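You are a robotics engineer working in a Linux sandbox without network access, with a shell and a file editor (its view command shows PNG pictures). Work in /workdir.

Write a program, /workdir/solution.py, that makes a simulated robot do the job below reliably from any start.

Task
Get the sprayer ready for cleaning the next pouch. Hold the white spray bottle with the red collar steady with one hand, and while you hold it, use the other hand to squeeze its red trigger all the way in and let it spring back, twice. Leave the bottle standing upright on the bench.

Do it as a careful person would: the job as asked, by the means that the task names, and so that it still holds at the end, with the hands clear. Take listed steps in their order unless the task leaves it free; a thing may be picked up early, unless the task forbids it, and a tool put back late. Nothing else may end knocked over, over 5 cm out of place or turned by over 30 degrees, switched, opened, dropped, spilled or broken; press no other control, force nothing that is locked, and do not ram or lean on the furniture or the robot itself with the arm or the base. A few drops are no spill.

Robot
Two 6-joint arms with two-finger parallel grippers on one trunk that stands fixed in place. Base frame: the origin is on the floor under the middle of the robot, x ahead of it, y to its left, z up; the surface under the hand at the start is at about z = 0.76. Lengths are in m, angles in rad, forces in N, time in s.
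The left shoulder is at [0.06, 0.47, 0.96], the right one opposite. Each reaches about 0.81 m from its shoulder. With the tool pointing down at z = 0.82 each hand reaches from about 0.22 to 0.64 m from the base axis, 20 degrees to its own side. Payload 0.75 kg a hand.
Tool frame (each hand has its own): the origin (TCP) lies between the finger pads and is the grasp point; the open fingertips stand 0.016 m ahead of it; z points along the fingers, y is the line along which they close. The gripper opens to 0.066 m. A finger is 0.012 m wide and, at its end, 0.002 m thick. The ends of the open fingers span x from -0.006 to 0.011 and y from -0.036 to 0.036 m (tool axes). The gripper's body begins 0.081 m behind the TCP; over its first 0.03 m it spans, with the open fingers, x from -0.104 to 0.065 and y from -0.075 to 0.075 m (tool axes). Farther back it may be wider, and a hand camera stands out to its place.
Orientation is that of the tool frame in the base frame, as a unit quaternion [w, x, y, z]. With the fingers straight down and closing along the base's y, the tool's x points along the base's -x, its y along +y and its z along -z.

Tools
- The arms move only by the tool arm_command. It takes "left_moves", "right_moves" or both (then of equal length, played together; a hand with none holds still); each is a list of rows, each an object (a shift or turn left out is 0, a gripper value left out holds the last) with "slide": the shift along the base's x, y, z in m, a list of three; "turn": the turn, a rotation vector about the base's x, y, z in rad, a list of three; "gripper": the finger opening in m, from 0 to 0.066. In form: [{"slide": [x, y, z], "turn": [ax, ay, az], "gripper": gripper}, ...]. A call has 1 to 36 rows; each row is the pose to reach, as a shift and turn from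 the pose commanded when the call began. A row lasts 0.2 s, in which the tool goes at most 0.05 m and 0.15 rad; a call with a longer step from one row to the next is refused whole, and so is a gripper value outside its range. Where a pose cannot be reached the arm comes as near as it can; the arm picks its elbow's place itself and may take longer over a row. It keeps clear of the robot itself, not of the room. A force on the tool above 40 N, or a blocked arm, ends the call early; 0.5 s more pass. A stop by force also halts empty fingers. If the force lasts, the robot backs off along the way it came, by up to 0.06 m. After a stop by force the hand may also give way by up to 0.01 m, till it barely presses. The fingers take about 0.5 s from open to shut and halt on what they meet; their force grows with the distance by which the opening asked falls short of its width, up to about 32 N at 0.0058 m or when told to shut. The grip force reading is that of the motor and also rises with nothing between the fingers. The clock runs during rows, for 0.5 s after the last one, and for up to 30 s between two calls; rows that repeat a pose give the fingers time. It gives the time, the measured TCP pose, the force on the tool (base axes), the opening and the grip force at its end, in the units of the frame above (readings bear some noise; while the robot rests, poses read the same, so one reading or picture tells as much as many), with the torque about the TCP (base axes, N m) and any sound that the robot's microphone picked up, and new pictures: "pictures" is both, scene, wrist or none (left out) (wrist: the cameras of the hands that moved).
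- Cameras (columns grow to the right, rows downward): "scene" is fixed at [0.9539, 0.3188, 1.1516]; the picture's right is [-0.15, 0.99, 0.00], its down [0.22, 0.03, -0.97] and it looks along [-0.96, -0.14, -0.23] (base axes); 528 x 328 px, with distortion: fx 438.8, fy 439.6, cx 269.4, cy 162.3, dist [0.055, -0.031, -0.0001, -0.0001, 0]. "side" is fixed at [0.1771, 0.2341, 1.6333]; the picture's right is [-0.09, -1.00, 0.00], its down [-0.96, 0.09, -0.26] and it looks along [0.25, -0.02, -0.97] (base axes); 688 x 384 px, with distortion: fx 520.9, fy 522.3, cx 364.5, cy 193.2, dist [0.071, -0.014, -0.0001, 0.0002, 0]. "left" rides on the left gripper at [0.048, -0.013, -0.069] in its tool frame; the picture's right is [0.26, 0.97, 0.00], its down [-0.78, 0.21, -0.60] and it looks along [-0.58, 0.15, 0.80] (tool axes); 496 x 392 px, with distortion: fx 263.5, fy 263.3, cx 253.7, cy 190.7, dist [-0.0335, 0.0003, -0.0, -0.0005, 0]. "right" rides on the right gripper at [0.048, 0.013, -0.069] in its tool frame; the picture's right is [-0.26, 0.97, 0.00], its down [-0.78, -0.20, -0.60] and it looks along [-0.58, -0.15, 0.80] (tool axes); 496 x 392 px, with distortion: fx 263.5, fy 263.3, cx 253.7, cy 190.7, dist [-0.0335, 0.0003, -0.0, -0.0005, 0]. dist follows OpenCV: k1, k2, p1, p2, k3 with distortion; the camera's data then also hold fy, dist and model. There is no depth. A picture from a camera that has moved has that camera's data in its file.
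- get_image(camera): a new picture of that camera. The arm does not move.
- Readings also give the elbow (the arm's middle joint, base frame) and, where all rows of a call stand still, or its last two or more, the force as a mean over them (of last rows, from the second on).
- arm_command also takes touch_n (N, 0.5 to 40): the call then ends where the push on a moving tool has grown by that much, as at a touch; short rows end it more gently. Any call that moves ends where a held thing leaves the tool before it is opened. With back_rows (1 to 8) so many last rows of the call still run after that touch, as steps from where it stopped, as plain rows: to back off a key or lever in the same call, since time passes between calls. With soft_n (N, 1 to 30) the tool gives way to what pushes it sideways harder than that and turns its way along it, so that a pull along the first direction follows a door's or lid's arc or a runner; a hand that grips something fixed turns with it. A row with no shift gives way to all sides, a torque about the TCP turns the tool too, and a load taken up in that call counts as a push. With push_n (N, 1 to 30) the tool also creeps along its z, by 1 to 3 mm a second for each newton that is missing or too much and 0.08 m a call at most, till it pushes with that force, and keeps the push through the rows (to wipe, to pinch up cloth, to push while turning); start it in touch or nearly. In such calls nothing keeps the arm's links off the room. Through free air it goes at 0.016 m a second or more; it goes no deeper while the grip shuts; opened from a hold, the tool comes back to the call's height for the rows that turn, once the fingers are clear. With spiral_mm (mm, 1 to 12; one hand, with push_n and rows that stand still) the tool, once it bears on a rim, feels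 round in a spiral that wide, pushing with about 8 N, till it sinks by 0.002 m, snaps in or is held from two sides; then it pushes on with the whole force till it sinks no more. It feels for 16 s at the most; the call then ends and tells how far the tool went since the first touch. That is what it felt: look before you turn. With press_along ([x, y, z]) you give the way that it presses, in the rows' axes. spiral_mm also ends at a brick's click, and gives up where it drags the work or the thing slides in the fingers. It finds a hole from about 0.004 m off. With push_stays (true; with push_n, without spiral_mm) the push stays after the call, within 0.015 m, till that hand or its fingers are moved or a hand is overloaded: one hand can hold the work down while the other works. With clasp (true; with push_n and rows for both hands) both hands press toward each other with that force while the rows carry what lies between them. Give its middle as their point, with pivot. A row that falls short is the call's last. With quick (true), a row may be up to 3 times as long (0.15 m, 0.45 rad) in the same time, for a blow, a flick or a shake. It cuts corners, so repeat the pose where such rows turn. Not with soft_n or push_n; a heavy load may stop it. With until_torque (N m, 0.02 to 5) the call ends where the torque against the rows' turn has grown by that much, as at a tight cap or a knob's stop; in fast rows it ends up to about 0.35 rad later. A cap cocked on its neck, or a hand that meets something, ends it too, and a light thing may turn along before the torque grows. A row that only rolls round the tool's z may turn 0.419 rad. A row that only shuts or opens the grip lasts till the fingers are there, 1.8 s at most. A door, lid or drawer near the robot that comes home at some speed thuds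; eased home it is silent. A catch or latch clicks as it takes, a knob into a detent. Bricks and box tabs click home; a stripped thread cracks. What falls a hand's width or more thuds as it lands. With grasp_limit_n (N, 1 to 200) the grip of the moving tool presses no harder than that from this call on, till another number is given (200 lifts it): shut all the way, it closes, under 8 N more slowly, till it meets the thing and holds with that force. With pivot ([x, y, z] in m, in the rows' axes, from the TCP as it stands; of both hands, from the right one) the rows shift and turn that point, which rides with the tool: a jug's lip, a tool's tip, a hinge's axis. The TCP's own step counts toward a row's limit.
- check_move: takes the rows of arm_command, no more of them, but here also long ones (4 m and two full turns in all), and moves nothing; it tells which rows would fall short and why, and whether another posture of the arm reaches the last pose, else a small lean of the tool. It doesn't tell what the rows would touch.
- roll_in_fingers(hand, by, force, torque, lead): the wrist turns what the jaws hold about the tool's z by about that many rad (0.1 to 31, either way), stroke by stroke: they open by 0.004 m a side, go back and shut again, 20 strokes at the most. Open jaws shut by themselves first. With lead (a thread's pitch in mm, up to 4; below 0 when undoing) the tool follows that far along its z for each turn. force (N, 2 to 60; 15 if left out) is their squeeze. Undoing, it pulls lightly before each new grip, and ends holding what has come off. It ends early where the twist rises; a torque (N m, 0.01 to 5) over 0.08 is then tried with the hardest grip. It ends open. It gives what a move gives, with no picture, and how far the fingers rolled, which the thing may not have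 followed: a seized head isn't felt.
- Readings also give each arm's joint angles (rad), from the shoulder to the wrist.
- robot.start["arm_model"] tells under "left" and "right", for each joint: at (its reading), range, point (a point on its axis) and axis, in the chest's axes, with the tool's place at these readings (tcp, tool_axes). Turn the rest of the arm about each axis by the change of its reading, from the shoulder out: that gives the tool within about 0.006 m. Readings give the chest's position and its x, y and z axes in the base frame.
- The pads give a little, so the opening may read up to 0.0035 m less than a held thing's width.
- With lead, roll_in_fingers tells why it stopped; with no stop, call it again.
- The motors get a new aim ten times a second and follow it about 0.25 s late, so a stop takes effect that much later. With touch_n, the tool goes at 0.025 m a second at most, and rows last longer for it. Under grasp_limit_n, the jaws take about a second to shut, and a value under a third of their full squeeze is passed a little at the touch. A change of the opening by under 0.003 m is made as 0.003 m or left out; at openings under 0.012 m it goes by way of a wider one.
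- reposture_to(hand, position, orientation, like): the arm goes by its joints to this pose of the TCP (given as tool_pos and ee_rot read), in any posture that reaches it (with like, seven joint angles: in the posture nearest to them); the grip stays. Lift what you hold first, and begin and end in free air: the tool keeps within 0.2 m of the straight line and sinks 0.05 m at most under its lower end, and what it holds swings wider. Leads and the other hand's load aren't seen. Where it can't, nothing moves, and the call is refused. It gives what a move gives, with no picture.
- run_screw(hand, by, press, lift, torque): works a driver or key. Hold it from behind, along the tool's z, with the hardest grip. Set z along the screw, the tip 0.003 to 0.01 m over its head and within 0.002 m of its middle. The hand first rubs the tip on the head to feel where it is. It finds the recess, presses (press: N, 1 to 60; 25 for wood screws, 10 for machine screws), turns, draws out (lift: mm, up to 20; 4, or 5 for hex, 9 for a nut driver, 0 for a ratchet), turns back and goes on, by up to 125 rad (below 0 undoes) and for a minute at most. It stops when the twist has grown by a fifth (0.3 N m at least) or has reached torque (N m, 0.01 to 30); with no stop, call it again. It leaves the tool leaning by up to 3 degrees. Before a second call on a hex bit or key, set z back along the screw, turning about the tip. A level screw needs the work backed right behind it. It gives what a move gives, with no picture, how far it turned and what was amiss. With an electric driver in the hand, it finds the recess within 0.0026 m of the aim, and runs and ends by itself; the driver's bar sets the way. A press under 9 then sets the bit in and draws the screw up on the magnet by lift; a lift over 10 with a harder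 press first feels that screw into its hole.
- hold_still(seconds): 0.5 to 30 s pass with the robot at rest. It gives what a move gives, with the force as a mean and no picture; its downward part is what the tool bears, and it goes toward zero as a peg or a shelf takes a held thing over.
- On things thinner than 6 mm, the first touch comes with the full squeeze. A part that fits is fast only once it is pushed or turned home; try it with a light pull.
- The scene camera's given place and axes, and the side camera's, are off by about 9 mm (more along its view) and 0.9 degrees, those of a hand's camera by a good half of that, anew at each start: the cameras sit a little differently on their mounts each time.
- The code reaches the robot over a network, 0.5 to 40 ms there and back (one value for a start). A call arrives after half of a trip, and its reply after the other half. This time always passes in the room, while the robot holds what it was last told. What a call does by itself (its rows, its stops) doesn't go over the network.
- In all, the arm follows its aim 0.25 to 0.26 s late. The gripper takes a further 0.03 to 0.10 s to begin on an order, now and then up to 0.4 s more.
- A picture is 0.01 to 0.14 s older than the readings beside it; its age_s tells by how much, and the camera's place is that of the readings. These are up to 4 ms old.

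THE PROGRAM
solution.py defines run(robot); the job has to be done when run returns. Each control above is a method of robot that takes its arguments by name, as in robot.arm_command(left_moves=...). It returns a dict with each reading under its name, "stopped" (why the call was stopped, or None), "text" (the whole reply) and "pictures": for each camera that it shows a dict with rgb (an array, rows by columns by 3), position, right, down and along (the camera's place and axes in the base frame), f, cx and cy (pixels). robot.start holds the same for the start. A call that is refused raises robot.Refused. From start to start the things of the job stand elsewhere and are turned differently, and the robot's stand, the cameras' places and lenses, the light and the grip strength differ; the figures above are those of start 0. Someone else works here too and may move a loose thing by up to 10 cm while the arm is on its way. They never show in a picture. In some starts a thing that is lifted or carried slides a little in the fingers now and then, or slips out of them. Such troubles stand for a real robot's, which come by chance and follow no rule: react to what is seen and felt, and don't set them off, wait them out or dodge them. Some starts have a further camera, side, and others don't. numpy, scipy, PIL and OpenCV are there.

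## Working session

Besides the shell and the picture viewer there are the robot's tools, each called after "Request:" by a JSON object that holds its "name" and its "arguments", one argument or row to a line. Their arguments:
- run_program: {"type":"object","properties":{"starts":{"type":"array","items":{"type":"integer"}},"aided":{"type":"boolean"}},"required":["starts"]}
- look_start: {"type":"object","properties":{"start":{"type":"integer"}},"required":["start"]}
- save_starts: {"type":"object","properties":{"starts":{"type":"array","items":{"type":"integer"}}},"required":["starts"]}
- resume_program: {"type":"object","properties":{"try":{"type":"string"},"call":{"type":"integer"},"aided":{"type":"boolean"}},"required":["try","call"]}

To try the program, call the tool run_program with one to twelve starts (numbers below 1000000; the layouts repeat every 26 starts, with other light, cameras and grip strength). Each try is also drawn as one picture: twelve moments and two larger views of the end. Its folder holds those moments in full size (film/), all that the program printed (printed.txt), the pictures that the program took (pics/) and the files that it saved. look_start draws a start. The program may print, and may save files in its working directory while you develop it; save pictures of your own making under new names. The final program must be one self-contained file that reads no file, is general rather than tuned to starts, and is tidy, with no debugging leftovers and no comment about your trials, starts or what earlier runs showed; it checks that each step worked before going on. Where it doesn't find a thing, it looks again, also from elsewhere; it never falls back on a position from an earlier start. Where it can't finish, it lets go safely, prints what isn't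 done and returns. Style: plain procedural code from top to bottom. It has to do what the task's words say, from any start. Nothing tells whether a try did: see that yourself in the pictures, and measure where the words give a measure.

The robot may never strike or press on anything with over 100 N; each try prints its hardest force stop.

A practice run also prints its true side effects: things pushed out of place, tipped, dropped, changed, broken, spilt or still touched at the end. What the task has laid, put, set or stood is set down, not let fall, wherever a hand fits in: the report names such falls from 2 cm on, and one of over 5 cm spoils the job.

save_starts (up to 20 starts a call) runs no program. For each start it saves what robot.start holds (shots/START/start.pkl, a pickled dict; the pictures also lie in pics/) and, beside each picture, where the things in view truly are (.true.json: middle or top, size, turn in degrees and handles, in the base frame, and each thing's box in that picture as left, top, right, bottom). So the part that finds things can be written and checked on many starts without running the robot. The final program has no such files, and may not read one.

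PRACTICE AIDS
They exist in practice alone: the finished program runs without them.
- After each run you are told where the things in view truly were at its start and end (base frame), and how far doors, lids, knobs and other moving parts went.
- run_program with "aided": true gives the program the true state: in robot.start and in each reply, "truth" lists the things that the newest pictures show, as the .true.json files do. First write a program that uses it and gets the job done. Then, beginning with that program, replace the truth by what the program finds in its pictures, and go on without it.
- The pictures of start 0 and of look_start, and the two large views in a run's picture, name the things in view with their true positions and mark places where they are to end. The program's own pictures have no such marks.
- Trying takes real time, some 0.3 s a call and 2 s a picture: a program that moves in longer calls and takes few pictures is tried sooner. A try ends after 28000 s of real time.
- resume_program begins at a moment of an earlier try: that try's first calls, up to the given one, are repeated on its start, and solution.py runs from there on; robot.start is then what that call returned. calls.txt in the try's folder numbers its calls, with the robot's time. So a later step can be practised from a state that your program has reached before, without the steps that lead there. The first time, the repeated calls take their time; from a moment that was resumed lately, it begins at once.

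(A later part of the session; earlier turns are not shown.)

```bash
cd /workdir; ls; ls dev runs; cat dev/p1_vision.py
```

```text
dev
pics
runs
shots
solution.py
start0
dev:
common.py
dbg.py
exp1.py
exp2.py
motion0.py
p1_vision.py
p2_arm.py
shape.pkl
t1.py
t2.py
t3.py
t4.py
t5.py
views.py
vis0.py

runs:
003_start4
004_start4
005_start0
005_start9
006_start4
007_start4
008_start4
"""Hold the spray bottle with one hand and pump its trigger twice with the other.

The arms' readings are centimetres off, so each hand is steered by its own camera: a solid
model of the bottle is fitted to the edges in the picture, relative to the fingers seen there.
A pose is a pair (position, rotation matrix). The bottle's frame has its origin in the middle
of its foot, x along the nozzle and z up.
"""
import cv2
import numpy as np
from scipy.spatial import ConvexHull
from scipy.spatial.transform import Rotation

BENCH_Z = 0.76
WHITE, RED, BLACK = 1, 2, 3
UP = np.array([0.0, 0.0, 1.0])
COLLAR = np.array([0.0, 0.0, 0.122])
TRIGGER_PIVOT = np.array([0.0345, 0.0, 0.158])


# ---------------------------------------------------------------- poses and shapes

def rotation(vector):
    return Rotation.from_rotvec(vector).as_matrix()


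def rotation_vector(matrix):
    return Rotation.from_matrix(matrix).as_rotvec()


def place(pose, points):
    return np.asarray(points) @ pose[1].T + pose[0]


def heading(pose):
    return np.arctan2(pose[1][1, 0], pose[1][0, 0])


def wrapped(angle):
    return (angle + np.pi) % (2 * np.pi) - np.pi


def unit(vectors):
    return vectors / (np.linalg.norm(vectors, axis=-1, keepdims=True) + 1e-12)


def solid(colour, corners_mm):
    """A convex part: its colour, corners and face planes."""
    corners = np.array(corners_mm) / 1000
    return colour, corners, np.unique(ConvexHull(corners).equations.round(6), axis=0)


def lathed(profile):
    """Corners of a round part, from (radius, height) pairs."""
    angles = np.arange(32) * np.pi / 16
    return [(r * np.cos(a), r * np.sin(a), z) for r, z in profile for a in angles]


def lofted(sections, roundness=1.0):
    """Corners of a part that runs along x, from (x, half width, bottom, top) sections."""
    angles = (np.arange(16) + 0.5) * np.pi / 8
    ring = np.c_[np.cos(angles), np.sin(angles)]
    ring = np.sign(ring) * np.abs(ring) ** roundness
    return [(x, half * c, (low + high + (high - low) * s) / 2)
            for x, half, low, high in sections for c, s in ring]


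def blade(levels):
    """Corners of a piece of the trigger, from (height, back, front) levels."""
    return [(x, y, z) for z, back, front in levels for x in (back, front) for y in (-5.7, 5.7)]


def finger(side):
    """Corners of an open finger in the tool frame."""
    levels = [(16, (-1.1, 8.9), (33.1, 34.9)), (-68, (-29.7, 26.7), (40.5, 67.8))]
    return [(x, side * y, z) for z, xs, ys in levels for x in xs for y in ys]


TRIGGER = [
    solid(RED, blade([(150.6, 31.4, 39.5), (134.5, 31.4, 37.8)])),
    solid(RED, blade([(134.5, 31.4, 37.8), (115.5, 40.2, 43.7)])),
]
BOTTLE = TRIGGER + [
    solid(WHITE, lathed([(30, 0), (33.3, 4.7), (33.5, 72), (32.1, 82.7), (27, 93.8), (13.8, 108.4)])),
    solid(WHITE, lathed([(13.8, 108.4), (12.5, 113.3)])),
    solid(RED, lathed([(16.4, 113.3), (16.7, 128), (15.7, 130.6)])),
    solid(WHITE, lathed([(11.6, 130.6), (10.7, 153.1)])),
    solid(WHITE, lofted([(-20.4, 8.1, 153.5, 167.3), (-11.4, 9.7, 150.4, 174.8),
                         (17.7, 9.4, 152.3, 176.8), (33.1, 9.3, 156.3, 174.3),
                         (39.8, 7.6, 158.7, 171.3)], 0.6)),
    solid(RED, lofted([(40.2, 6.7, 158.6, 172), (52.2, 6.7, 158.6, 172)])),
    solid(WHITE, lofted([(8.4, 5.5, 136.8, 147.8), (21.5, 5.1, 140, 150.2)])),
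]
FINGERS = [solid(BLACK, finger(-1)), solid(BLACK, finger(1))]


# ---------------------------------------------------------------- fitting shapes to pictures

def camera_axes(camera):
    return np.array([camera["right"], camera["down"], camera["along"]])


def project(camera, points):
    local = (points - camera["position"]) @ camera_axes(camera).T
    flat = local[..., :2] / np.maximum(local[..., 2:], 0.005)
    r2 = np.minimum((flat ** 2).sum(-1, keepdims=True), 2.5)
    k1, k2 = camera.get("dist", (0, 0))[:2]
    focal = [camera["f"], camera.get("fy", camera["f"])]
    return flat * (1 + k1 * r2 + k2 * r2 ** 2) * focal + [camera["cx"], camera["cy"]]


def sample(image, pixels):
    """Image values at a 2-D array of pixel positions; NaN outside the image."""
    pixels = np.clip(pixels, -9, 9999).astype(np.float32)
    return cv2.remap(image, pixels[..., 0], pixels[..., 1], cv2.INTER_LINEAR,
                     borderMode=cv2.BORDER_CONSTANT, borderValue=(np.nan,) * 4)


def with_layers(picture):
    """The picture with smoothed layers added: red, green, blue and redness."""
    smooth = cv2.GaussianBlur(np.asarray(picture["rgb"], np.float32), (0, 0), 0.7)
    r, g, b = cv2.split(smooth)
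    redness = r - g - 1.5 * np.maximum(g - b, 0) - 0.5 * np.maximum(b - g, 0)
    return dict(picture, layers=np.dstack([smooth, redness]))


def is_red(layers):
    return np.clip((layers[..., 3] / (layers[..., 0] + 15) - 0.2) / 0.15, 0, 1)


def is_grey(layers):
    colour = layers[..., :3]
    return np.clip((colour.min(-1) / (colour.max(-1) + 15) - 0.45) / 0.2, 0, 1)


def outline(model, camera, pose, spacing):
    """Points on the visible borders of a model's parts.

    Gives their places in the model, their pixels, their outward normals in the picture,
    the colours inside and outside of the border (0: the room) and the parts they belong to.
    """
    eye = (camera["position"] - pose[0]) @ pose[1]
    points, tangents, parts = [], [], []
    for index, (_, corners, _) in enumerate(model):
        local = (place(pose, corners) - camera["position"]) @ camera_axes(camera).T
        flat = local[:, :2] / np.maximum(local[:, 2:], 0.001)
        hull = cv2.convexHull(flat.astype(np.float32), returnPoints=False).ravel()
        ring = corners[np.r_[hull, hull[0]]]
        sides = np.diff(ring, axis=0)
        run = np.r_[0, np.linalg.norm(np.cross(sides, unit(ring[1:] - eye)), axis=1).cumsum()]
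        steps = np.interp(np.arange(spacing / 2, run[-1] - 1e-6, spacing), run, np.arange(len(ring)))
        side = steps.astype(int)
        points.append(ring[side] + sides[side] * (steps - side)[:, None])
        tangents.append(sides[side])
        parts.append(np.full(len(side), index))
    points, tangents, parts = map(np.concatenate, (points, tangents, parts))

    rays = points + 0.0004 * unit(np.cross(tangents, points - eye)) - eye
    nearest = np.full(len(points), np.inf)
    outside = np.zeros(len(points), int)
    for index, (colour, _, planes) in enumerate(model):
        slope = rays @ planes[:, :3].T + 1e-12
        crossing = -(planes[:, :3] @ eye + planes[:, 3]) / slope
        enter = np.where(slope < 0, crossing, 0).max(1)
        leave = np.where(slope > 0, crossing, np.inf).min(1)
        hit = (enter < leave) & (enter < nearest) & (parts != index)
        nearest[hit], outside[hit] = enter[hit], colour
    inside = np.array([part[0] for part in model])[parts]
    shown = ((nearest - 1) * np.linalg.norm(rays, axis=1) > -0.0008) & (outside != inside)

    pixels = project(camera, place(pose, points))
    along = unit(project(camera, place(pose, points + 0.001 * tangents)) - pixels)
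    normals = along[:, ::-1] * [1, -1]
    return [values[shown] for values in (points, pixels, normals, inside, outside, parts)]


def nearest_edges(camera, pixels, normals, inside, outside, reach):
    """For outline points: the way to a fitting edge in pixels, its weight, and what is in view."""
    steps = np.arange(-reach - 3, reach + 3.01, 0.5)
    strip = sample(camera["layers"], pixels[:, None] + steps[:, None] * normals[:, None])
    red = is_red(strip[:, :-12])
    jump = strip[:, 4:-8] - strip[:, 8:-4]
    contrast = np.linalg.norm(jump[..., :3], axis=2) / 1.7
    score = np.where((inside == RED)[:, None], jump[..., 3] * red,
                     np.where((outside == RED)[:, None], -jump[..., 3], contrast) * (1 - red))
    before, middle, after = score[:, :-2], score[:, 1:-1], score[:, 2:]
    peak = (middle >= before) & (middle > after) & (middle > 5)
    merit = np.where(peak, np.sqrt(np.clip(middle, 0, 80)), 0) * np.exp(-0.5 * (steps[7:-7] / reach) ** 2)
    best = np.arange(len(pixels)), merit.argmax(1)
    fine = 0.25 * (before - after)[best] / np.minimum((before - 2 * middle + after)[best], -1e-6)
    offset = np.where(peak[best], steps[7:-7][best[1]] + fine, 0)
    weight = np.where(peak[best], np.clip(middle[best] / 25, 0, 1), 0)
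    return offset, weight, np.isfinite(score[:, score.shape[1] // 2])


def fit(model, camera, pose, centre, tilt_spread, reaches):
    """Pull a model's outline onto the picture's edges.

    Gives the pose and the share of the outline that lies on edges, red borders counting double.
    """
    first_axes = pose[1]
    prior = np.diag(1 / np.square(np.r_[0.03, 0.03, 0.03, tilt_spread]))
    for reach in reaches:
        points, pixels, normals, inside, outside, _ = outline(model, camera, pose, 0.002)
        if len(points) < 40:
            return pose, 0.0
        offset, weight, in_view = nearest_edges(camera, pixels, normals, inside, outside, reach)
        edges = pixels + offset[:, None] * normals
        for _ in range(4):
            world, pivot = place(pose, points), place(pose, centre)
            pixels = project(camera, world)
            nudged = project(camera, world + 1e-5 * np.eye(3)[:, None])
            slope = ((nudged - pixels) * normals).sum(2).T / 1e-5
            jacobian = np.c_[slope, np.cross(world - pivot, slope)]
            miss = ((edges - pixels) * normals).sum(1)
            trust = weight / (1 + (miss / (0.35 * reach)) ** 2) ** 2 / 4
            drift = np.r_[0, 0, 0, rotation_vector(pose[1] @ first_axes.T)]
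            step = np.linalg.solve(jacobian.T @ (jacobian * trust[:, None]) + prior,
                                   jacobian.T @ (trust * miss) - prior @ drift)
            axes = rotation(step[3:]) @ pose[1]
            pose = pivot + step[:3] - axes @ centre, axes
    count = np.where(inside == RED, 2, 1)
    on_edge = np.sqrt(weight) * (np.abs(miss) < 1)
    return pose, (count * on_edge).sum() / max((count * in_view).sum(), 0.4 * count.sum())


def edge_maps(layers):
    """How well each pixel suits the border of a white or a red part, for 16 outward directions."""
    gx, gy = (cv2.Sobel(layers, cv2.CV_32F, dx, 1 - dx) / 4 for dx in (1, 0))
    square = gx ** 2 + gy ** 2
    contrast, red_contrast = np.sqrt(square[..., :3].mean(2)) + 0.01, np.sqrt(square[..., 3]) + 0.01
    grey = is_grey(layers) * np.clip(layers[..., 1] / 140, 0.4, 1)
    red = is_red(layers)
    maps = {WHITE: [], RED: []}
    for angle in np.arange(16) * np.pi / 8:
        c, s = float(np.cos(angle)), float(np.sin(angle))
        rise = gx * c + gy * s
        inward = round(2 * s), round(2 * c)
        white_border = ((rise[..., :3] ** 2).mean(2) / contrast ** 2) ** 3 * np.minimum(contrast / 30, 1)
        red_border = np.maximum(-rise[..., 3] / red_contrast, 0) ** 3 * np.minimum(red_contrast / 40, 1)
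        for colour, border, fill in ((WHITE, white_border, grey), (RED, red_border, red)):
            value = np.nan_to_num(border * np.roll(fill, inward, (0, 1)), nan=0.2)
            maps[colour].append(cv2.GaussianBlur(cv2.dilate(value, np.ones((3, 3))), (0, 0), 0.8))
    return maps


def search(camera, guess, span, turns, depths):
    """The best few bottle poses within `span` across the view, at the given turns and depths."""
    ray = place(guess, COLLAR) - camera["position"]
    distance, along = np.linalg.norm(ray), unit(ray)
    right = unit(np.cross(camera["down"], along))
    down = np.cross(along, right)
    pixel = 0.0015
    slack = int(span / pixel)
    half = slack + 85
    view = dict(position=camera["position"], right=right, down=down, along=along,
                f=distance / pixel, cx=half, cy=half)
    grid = np.arange(-half, half + 1) * pixel
    plane = camera["position"] + ray + grid[:, None, None] * down + grid[:, None] * right
    maps = edge_maps(sample(camera["layers"], project(camera, plane)))

    found = []
    for turn in turns:
        axes = rotation(turn * UP) @ guess[1]
        for depth in distance * np.asarray(depths):
            pose = camera["position"] + depth * along - axes @ COLLAR, axes
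            _, pixels, normals, inside, _, _ = outline(BOTTLE, view, pose, 0.004)
            ways = np.round(np.arctan2(normals[:, 1], normals[:, 0]) * 8 / np.pi).astype(int) % 16
            total, count = np.zeros((2 * slack + 1,) * 2, np.float32), 20
            for (x, y), way, colour in zip(pixels.round().astype(int), ways, inside):
                if max(abs(x - half), abs(y - half)) <= half - slack:
                    share = 2 if colour == RED else 1
                    total += share * maps[colour][way][y - slack:y + slack + 1, x - slack:x + slack + 1]
                    count += share
            _, score, _, (x, y) = cv2.minMaxLoc(total)
            aim = unit(ray + pixel * ((x - slack) * right + (y - slack) * down))
            found.append((score / count, (camera["position"] + depth * aim - axes @ COLLAR, axes)))
    found.sort(key=lambda entry: -entry[0])
    return [pose for _, pose in found[:3]]


def best_fit(camera, poses):
    distance = np.linalg.norm(place(poses[0], COLLAR) - camera["position"])
    if distance > 0.35:
        spread, reaches = (0.02, 0.02, 0.3), (3, 3, 2, 2)
    else:
        spread, reaches = (0.04, 0.04, 0.2), (10, 7, 5, 3, 2)
    return max((fit(BOTTLE, camera, pose, COLLAR, spread, reaches) for pose in poses),
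               key=lambda result: result[1])


def find_anywhere(camera):
    """Try every place on the bench where red shows above white; gives the best pose and its match."""
    xs, ys = np.arange(0.15, 0.75, 0.004), np.arange(-0.45, 0.55, 0.004)
    feet = np.stack(np.meshgrid(xs, ys, BENCH_Z), -1)[:, :, 0]

    def share(test, height, blur):
        values = test(sample(camera["layers"], project(camera, feet + height * UP)))
        return cv2.GaussianBlur(np.nan_to_num(values), (0, 0), blur)

    def is_white(layers):
        return is_grey(layers) * np.clip(layers[..., 1] / 200, 0, 1) ** 2

    promise = share(is_red, 0.122, 2) * share(is_white, 0.075, 2) * (0.3 + share(is_white, 0.16, 2))
    best = None, 0.0
    for _ in range(5):
        _, top, _, (column, row) = cv2.minMaxLoc(promise)
        if top < 0.002 or best[1] > 0.8:
            break
        cv2.circle(promise, (column, row), 12, 0, -1)
        guess = feet[row, column], np.eye(3)
        poses = search(camera, guess, 0.04, np.arange(18) * np.pi / 9, [1.0])
        best = max(best, best_fit(camera, poses), key=lambda result: result[1])
    return best


def find_fingers(camera, tool):
    """The tool's pose as its own camera shows it, from the open fingers, and the match."""
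    points, pixels, normals = outline(FINGERS, camera, tool, 0.002)[:3]
    near_tip = points[:, 2] > -0.02
    points, normals = place(tool, points[near_tip]), normals[near_tip]
    light = cv2.GaussianBlur(np.log(camera["layers"][..., :3].mean(2) + 10), (0, 0), 1.6)
    slope = np.dstack(np.gradient(light)[::-1])
    slope /= np.linalg.norm(slope, axis=2, keepdims=True) + 0.02
    across, deep = np.linspace(-0.011, 0.011, 21), np.linspace(-0.021, 0.021, 29)
    shifts = np.stack(np.meshgrid(across, across, deep), -1).reshape(-1, 3) @ camera_axes(camera)
    seen = np.nan_to_num(sample(slope, project(camera, points + shifts[:, None])))
    score = (np.maximum((seen * normals).sum(2), 0) ** 2).sum(1)
    start = tool[0] + shifts[score.argmax()], tool[1]
    return fit(FINGERS, camera, start, np.zeros(3), (0.005,) * 3, (5, 3, 2))
```

```bash
cd /workdir; cat dev/p2_arm.py; echo ------; cat dev/exp1.py; echo ------; cat dev/exp2.py; echo -----; cat dev/dbg.py; echo ----; cat dev/views.py; echo ----; cat dev/common.py
```

```text
# ---------------------------------------------------------------- the arms

HANDS = ("left", "right")
SHOULDER = {"left": np.array([0.06, 0.47, 0.96]), "right": np.array([0.06, -0.47, 0.96])}
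UPPER_ARM, FOREARM, HAND_LENGTH = 0.3058, 0.3, 0.2
ELBOW_OFFSET = 0.196
OPEN = 0.066
FINGERTIPS = np.array([0.004, 0.0, 0.016])
WRIST_DOWN, WRIST_UP = 1, -1


def tool_axes(azimuth, pitch, roll=0.0):
    """Fingers pointing toward `azimuth`, `pitch` below the level."""
    return rotation(azimuth * UP) @ rotation([0, np.pi / 2 + pitch, 0]) @ rotation(roll * UP)


def bearing(hand, point):
    offset = point - SHOULDER[hand]
    return np.arctan2(offset[1], offset[0])


def joints_for(hand, pose, wrist):
    """Waist, shoulder, elbow, forearm roll, wrist bend and hand roll; all 0 for an upright arm."""
    centre = pose[0] - HAND_LENGTH * pose[1][:, 2] - SHOULDER[hand]
    waist = np.arctan2(centre[1], centre[0])
    elbow = np.arccos(np.clip((centre @ centre - UPPER_ARM ** 2 - FOREARM ** 2)
                              / (2 * UPPER_ARM * FOREARM), -1, 1))
    shoulder = (np.arctan2(np.hypot(*centre[:2]), centre[2])
                - np.arctan2(FOREARM * np.sin(elbow), UPPER_ARM + FOREARM * np.cos(elbow)))
    rest = (rotation(waist * UP) @ rotation([0, shoulder + elbow, 0])).T @ pose[1]
    return np.array([waist, shoulder, elbow,
                     np.arctan2(wrist * rest[1, 2], wrist * rest[0, 2]),
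                     wrist * np.arccos(np.clip(rest[2, 2], -1, 1)),
                     np.arctan2(wrist * rest[2, 1], -wrist * rest[2, 0])])


def pose_for(hand, joints):
    upper = rotation(joints[0] * UP) @ rotation([0, joints[1], 0])
    fore = upper @ rotation([0, joints[2], 0])
    axes = fore @ Rotation.from_euler("ZYZ", joints[3:]).as_matrix()
    return SHOULDER[hand] + (UPPER_ARM * upper + FOREARM * fore + HAND_LENGTH * axes) @ UP, axes


def friction_lead(joints, way):
    """How far each joint's command must lead it, for the way it last went (1, -1 or 0: unknown)."""
    reach = UPPER_ARM * np.sin(joints[1]) + FOREARM * np.sin(joints[1] + joints[2])
    rising = np.array([0.0025, -0.005, 0.003, 0.003, 0.002, 0.003])
    falling = np.array([-0.0025, -0.015 - 0.068 * reach, -0.011, -0.003, -0.006, -0.003])
    return (rising + falling + way * (rising - falling)) / 2


def tool_pose(job, hand):
    quaternion = np.roll(job["now"][hand + "_ee_rot"], -1)
    return np.array(job["now"][hand + "_tool_pos"]), Rotation.from_quat(quaternion).as_matrix()


def wrist_side(job, hand):
    return WRIST_DOWN if job["now"][hand + "_joint angles"][5] > 0 else WRIST_UP


def opening(job, hand):
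    return job["now"][hand + "_grip_width"]


def call(job, control, **arguments):
    reply = getattr(job["robot"], control)(**arguments)
    job["now"].update(reply)
    return reply


def between(start, goal, step):
    """Poses along the straight way from `start` to `goal`, without `start`."""
    shift, turn = goal[0] - start[0], rotation_vector(goal[1] @ start[1].T)
    count = int(max(np.linalg.norm(shift) / step, np.linalg.norm(turn) / 0.09)) + 1
    return [(start[0] + share * shift, rotation(share * turn) @ start[1])
            for share in np.arange(1, count + 1) / count]


def follow(job, hand, path):
    """Run the tool through some poses, leading each joint by its friction. True if nothing stopped it."""
    for first in range(0, len(path), 30):
        wrist, way = wrist_side(job, hand), job["way"][hand]
        joints = joints_for(hand, tool_pose(job, hand), wrist)
        origin = pose_for(hand, joints + friction_lead(joints, way))
        aims = []
        for pose in path[first:first + 30]:
            previous, joints = joints, joints_for(hand, pose, wrist)
            way = np.where(np.abs(joints - previous) > 0.0015, np.sign(joints - previous), way)
            if not aims:
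                aims.append(pose_for(hand, previous + friction_lead(previous, way)))
            aims.append(pose_for(hand, joints + friction_lead(joints, way)))
        rows = [{"slide": (position - origin[0]).tolist(),
                 "turn": rotation_vector(axes @ origin[1].T).tolist()}
                for position, axes in aims + aims[-1:]]
        reply = call(job, "arm_command", **{hand + "_moves": rows})
        job["way"][hand] = way
        if reply["stopped"]:
            return False
    return True


def move(job, hand, goal, tolerance=0.01, step=0.025):
    """Go straight to a pose and correct what the soft joints leave. True once it is there."""
    for _ in range(4):
        if not follow(job, hand, between(tool_pose(job, hand), goal, step)):
            return False
        if np.linalg.norm(tool_pose(job, hand)[0] - goal[0]) < tolerance:
            return True
    return False


def swing(job, hand, goal, wrist):
    """Go to a pose in free air by the joints, which lets the wrist bend over to its other side."""
    before = joints_for(hand, tool_pose(job, hand), wrist_side(job, hand))
    joints = joints_for(hand, goal, wrist)
    mirror = 1 if hand == "right" else -1
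    like = np.insert(joints * [mirror, 1, 1, mirror, 1, mirror]
                     + [0, -ELBOW_OFFSET, ELBOW_OFFSET, 0, 0, 0], 2, 0)
    quaternion = np.roll(Rotation.from_matrix(goal[1]).as_quat(), 1)
    call(job, "reposture_to", hand=hand, position=goal[0].tolist(),
         orientation=quaternion.tolist(), like=like.tolist())
    job["way"][hand] = np.sign(joints - before)


def grip(job, hand, width, force=200):
    """Open or shut the fingers and wait for them; gives the opening reached."""
    call(job, "arm_command", grasp_limit_n=force, **{hand + "_moves": [{"gripper": width}] * 5})
    return opening(job, hand)


# ---------------------------------------------------------------- looking

def calibrate(job, hand, camera):
    """Keep the best measure so far of how the hand's camera sits relative to its fingers."""
    if opening(job, hand) < OPEN - 0.001 or job["mount"][hand]["match"] > 0.9:
        return
    (position, axes), match = find_fingers(camera, tool_pose(job, hand))
    if match > job["mount"][hand]["match"]:
        job["mount"][hand] = dict(position=(camera["position"] - position) @ axes,
                                  axes=camera_axes(camera) @ axes, match=match)


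def hand_view(job, hand):
    """A new picture from a hand, its place corrected and its own fingers blanked out."""
    camera = with_layers(call(job, "get_image", camera=hand)["pictures"][hand])
    calibrate(job, hand, camera)
    tool, mount = tool_pose(job, hand), job["mount"][hand]
    camera["position"] = place(tool, mount["position"])
    camera["right"], camera["down"], camera["along"] = mount["axes"] @ tool[1].T
    covered = np.zeros(camera["layers"].shape[:2], np.uint8)
    for _, corners, _ in FINGERS:
        shut = np.sign(corners) * [0, (OPEN - opening(job, hand)) / 2, 0]
        pixels = project(camera, place(tool, corners - shut))
        cv2.fillConvexPoly(covered, cv2.convexHull(pixels.round().astype(np.int32)), 1)
    camera["layers"][cv2.dilate(covered, np.ones((5, 5))) > 0] = np.nan
    return camera

------
def look(job,h,wide=False):
    cam=hand_view(job,h);g=job['seen'][h]
    poses=search(cam,g,.07,[-.15,0,.15],np.geomspace(.72,1.35,13)) if wide else [g]
    job['seen'][h],q=best_fit(cam,poses);return job['seen'][h]
def at(tips,axes): return tips-axes@FINGERTIPS,axes
def sq(b,back,up=0,inn=0):
    axes=b[1]@tool_axes(-np.pi/2,np.radians(10))
    return at(place(b,[.0125-inn,-.008+back,.127+up]),axes)
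def ho(b,back,up=0):
    az=bearing('right',b[0]);axes=tool_axes(az,np.radians(20))
    return at(place(b,[0,0,.072])-(back+.009)*rotation(az*UP)[:,0]+up*UP,axes)
def run(robot):
    job=dict(robot=robot,now=dict(robot.start),way={h:np.zeros(6) for h in HANDS},mount={h:dict(match=-1) for h in HANDS})
    for h in HANDS: calibrate(job,h,with_layers(robot.start['pictures'][h]))
    b,q=find_anywhere(with_layers(robot.start['pictures']['side']))
    b=np.r_[b[0][:2],BENCH_Z],rotation(heading(b)*UP)
    job['seen']={h:b for h in HANDS}
    swing(job,'left',sq(b,.16,.12),WRIST_UP);swing(job,'right',ho(b,.17,.16),WRIST_UP)
    move(job,'right',ho(b,.14,.04));b=look(job,'right',True)
    for back,up in((.08,.015),(.045,.005),(.02,.002),(.008,0),(0,0)):
        say(move(job,'right',ho(b,back,up),.0015,.008));b=look(job,'right')
    grip(job,'right',0,12);look(job,'right');call(job,'hold_still',seconds=3);look(job,'right');call(job,'get_image',camera='scene')
    b=job['seen']['left']
    move(job,'left',sq(b,.13,.03));b=look(job,'left',True)
    for back,up in((.07,.012),(.04,.005),(.022,.002),(.011,.001),(0,0)):
        say(move(job,'left',sq(b,back,up),.0015,.008));b=look(job,'left')
    for f in(4,8,12,18,25,200):
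        grip(job,'left',0,f);look(job,'left')
    look(job,'right');call(job,'get_image',camera='scene')
    grip(job,'left',OPEN);b=look(job,'left')
    grip(job,'left',0);look(job,'left')
    grip(job,'left',OPEN);b=look(job,'left')
    move(job,'left',sq(b,.06,.005),.01,.008);look(job,'left')
    grip(job,'right',OPEN);b=look(job,'right')
    move(job,'right',ho(b,.08,.01),.01,.008);look(job,'right')
    say(job['mount'])
------
def look(job,h,wide=False):
    cam=hand_view(job,h);g=job['seen'][h]
    poses=search(cam,g,.07,[-.15,0,.15],np.geomspace(.72,1.35,13)) if wide else [g]
    p,q=best_fit(cam,poses)
    if q<.5: p,q=best_fit(cam,search(cam,g,.04,[-.15,0,.15],np.geomspace(.72,1.35,13)))
    assert q>.45
    job['seen'][h]=p;return job['seen'][h]
def at(tips,axes): return tips-axes@FINGERTIPS,axes
def sq(b,back,up=0,inn=0):
    axes=b[1]@tool_axes(-np.pi/2,np.radians(10))
    return at(place(b,[.0125-inn,-.008+back,.127+up]),axes)
def ho(b,back,up=0):
    az=bearing('right',b[0]);axes=tool_axes(az,np.radians(20))
    return at(place(b,[0,0,.072])-(back+.009)*rotation(az*UP)[:,0]+up*UP,axes)
def run(robot):
    job=dict(robot=robot,now=dict(robot.start),way={h:np.zeros(6) for h in HANDS},mount={h:dict(match=-1) for h in HANDS})
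    for h in HANDS: calibrate(job,h,with_layers(robot.start['pictures'][h]))
    b,q=find_anywhere(with_layers(robot.start['pictures']['side']))
    b=np.r_[b[0][:2],BENCH_Z],rotation(heading(b)*UP)
    job['seen']={h:b for h in HANDS}
    swing(job,'left',sq(b,.16,.12),WRIST_UP);swing(job,'right',ho(b,.17,.16),WRIST_UP)
    move(job,'left',sq(b,.13,-.03))
    move(job,'right',ho(b,.14,.04));b=look(job,'right',True)
    move(job,'right',ho(b,.06,.02));b=look(job,'right')
    def rep(*a):
        t=tool_pose(job,'right');say('PROBE',*a,opening(job,'right'),job['now']['right_grasp_force'],'tips',np.round((place(t,FINGERTIPS)-b[0])@b[1]@rotation((bearing('right',b[0])-heading(b))*UP)*1000,1),np.round(place(b,COLLAR)*1000,1),[(x['centre'],x['tilt']) for x in job['now']['truth'] if x['name']=='spray bottle'])
    for up in(.012,.0,-.015):
        for back in(.025,.008,-.002,-.008,-.014,-.019):
            move(job,'right',ho(b,back,up),.003,.004);b=look(job,'right');rep(up,back)
        for f in (10,20,200):
            grip(job,'right',0.05,f);b=look(job,'right');rep('shut',f)
        call(job,'hold_still',seconds=20);b=look(job,'right');rep('later');hand_view(job,'left')
        grip(job,'right',OPEN);b=look(job,'right');rep('open')
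        move(job,'right',ho(b,.04,up),.01,.004);b=look(job,'right');rep('out')
-----

import pickle
_LOG=[];_OUT=open('trace.txt','w')
def say(*a): print(*a,file=_OUT,flush=True)
_call=call
def call(job,control,**a):
    try: r=_call(job,control,**a)
    except Exception as e:
        say('REFUSED',control,e);raise
    _LOG.append((control,dict(r)))
    hs=[h for h in HANDS if h+'_moves' in a or a.get('hand')==h]
    s=f"{len(_LOG)} {control[:7]} {a.get('camera','')} t={r.get('time')}"
    for h in hs: s+=f" {h} {r[h+'_tool_pos']} F{r[h+'_ft_force']} w={r[h+'_grip_width']} g={r[h+'_grasp_force']} {r['stopped'] or ''}"
    for t in r.get('truth',[]):
        if t['name']=='spray bottle': s+=f" | bottle {t['centre']} {t['yaw']} {t['tilt']}"
        if t['name']=='spray trigger': s+=f" | trig {t['now']}"
    for l in r['text'].split('\n'):
        if not l.startswith(('taken','time','left_','right_','chest','left joints allow','right joints allow')): s+='\n   >> '+l
    say(s);return r
_hv=hand_view
_VIEWS=[]
def hand_view(job,hand):
    c=_hv(job,hand);c['n']=len(_LOG);c['hand']=hand;c['tool']=tool_pose(job,hand);c['width']=opening(job,hand);return c
_bf=best_fit
def best_fit(camera,*a,**k):
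    pose,q=_bf(camera,*a,**k)
    _VIEWS.append(({k:v for k,v in camera.items() if k!='layers'},pose,q))
    s=f"   fit {camera.get('hand','fixed')} q={q:.2f} collar {np.round(place(pose,COLLAR),4)} yaw {np.degrees(heading(pose)):.1f} tilt {np.degrees(np.arccos(min(1,pose[1][2,2]))):.1f}"
    if 'tool' in camera: s+=f" tips_in_bottle {np.round((place(camera['tool'],FINGERTIPS)-pose[0])@pose[1]*1000,1)}"
    say(s);return pose,q
_run=run
def run(robot):
    try: _run(robot)
    finally: pickle.dump((_LOG,_VIEWS),open('log.pkl','wb'))
----
import sys,pickle
from common import sheet
from t4 import *
L,V=pickle.load(open(sys.argv[1]+'/log.pkl','rb'));ims=[];lab=[]
for n in map(int,sys.argv[2:]):
    v=[v for v in V if v[0].get('n')==n]
    if v: c,p,q=max(v,key=lambda v:v[2]);ims.append(draw(BOTTLE,c,p)[::-1,::-1]);lab.append(f"{n} {c['hand']} {q:.2f}")
    else:
        for k,c in L[n-1][1]['pictures'].items(): ims.append(c['rgb'][::-1,::-1] if k in('left','right') else c['rgb'][:,(c['rgb'].shape[1]-496)//2:][:,:496]);lab.append(f'{n} {k}')
sheet(ims,min(3,len(ims)),'/tmp/a.png',lab)
----
import pickle, json, glob, numpy as np, cv2
def load(s):
    d=pickle.load(open(f'/workdir/shots/{s}/start.pkl','rb'))
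    th={}
    allt=[]
    for f in glob.glob(f'/workdir/shots/{s}/pics/*.true.json'):
        for t in json.load(open(f))['things']:
            key=(t['name'],tuple(t.get('centre',t.get('top',[]))))
            if key not in [k for k,_ in allt]: allt.append((key,t))
            th[t['name']]=t
    return d,th,[t for _,t in allt]
def sheet(ims, cols, path, labels=None):
    h=max(i.shape[0] for i in ims); w=max(i.shape[1] for i in ims)
    rows=(len(ims)+cols-1)//cols
    out=np.zeros((rows*h,cols*w,3),np.uint8)
    for k,i in enumerate(ims):
        i=np.ascontiguousarray(i).copy()
        if labels is not None: cv2.putText(i,str(labels[k]),(4,16),0,0.55,(0,255,0),2)
        out[k//cols*h:k//cols*h+i.shape[0],k%cols*w:k%cols*w+i.shape[1]]=i
    cv2.imwrite(path,out[...,::-1])
def project(cam,P):
    P=np.atleast_2d(np.asarray(P,float))-np.asarray(cam['position'])
    x=P@np.asarray(cam['right']);y=P@np.asarray(cam['down']);z=P@np.asarray(cam['along'])
    x=x/z;y=y/z
    k1,k2,p1,p2,k3=cam.get('dist',[0]*5)
    r2=x*x+y*y;g=1+k1*r2+k2*r2*r2+k3*r2**3
    xd=x*g+2*p1*x*y+p2*(r2+2*x*x);yd=y*g+p1*(r2+2*y*y)+2*p2*x*y
    return np.stack([cam['f']*xd+cam['cx'],cam.get('fy',cam['f'])*yd+cam['cy']],1)
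```

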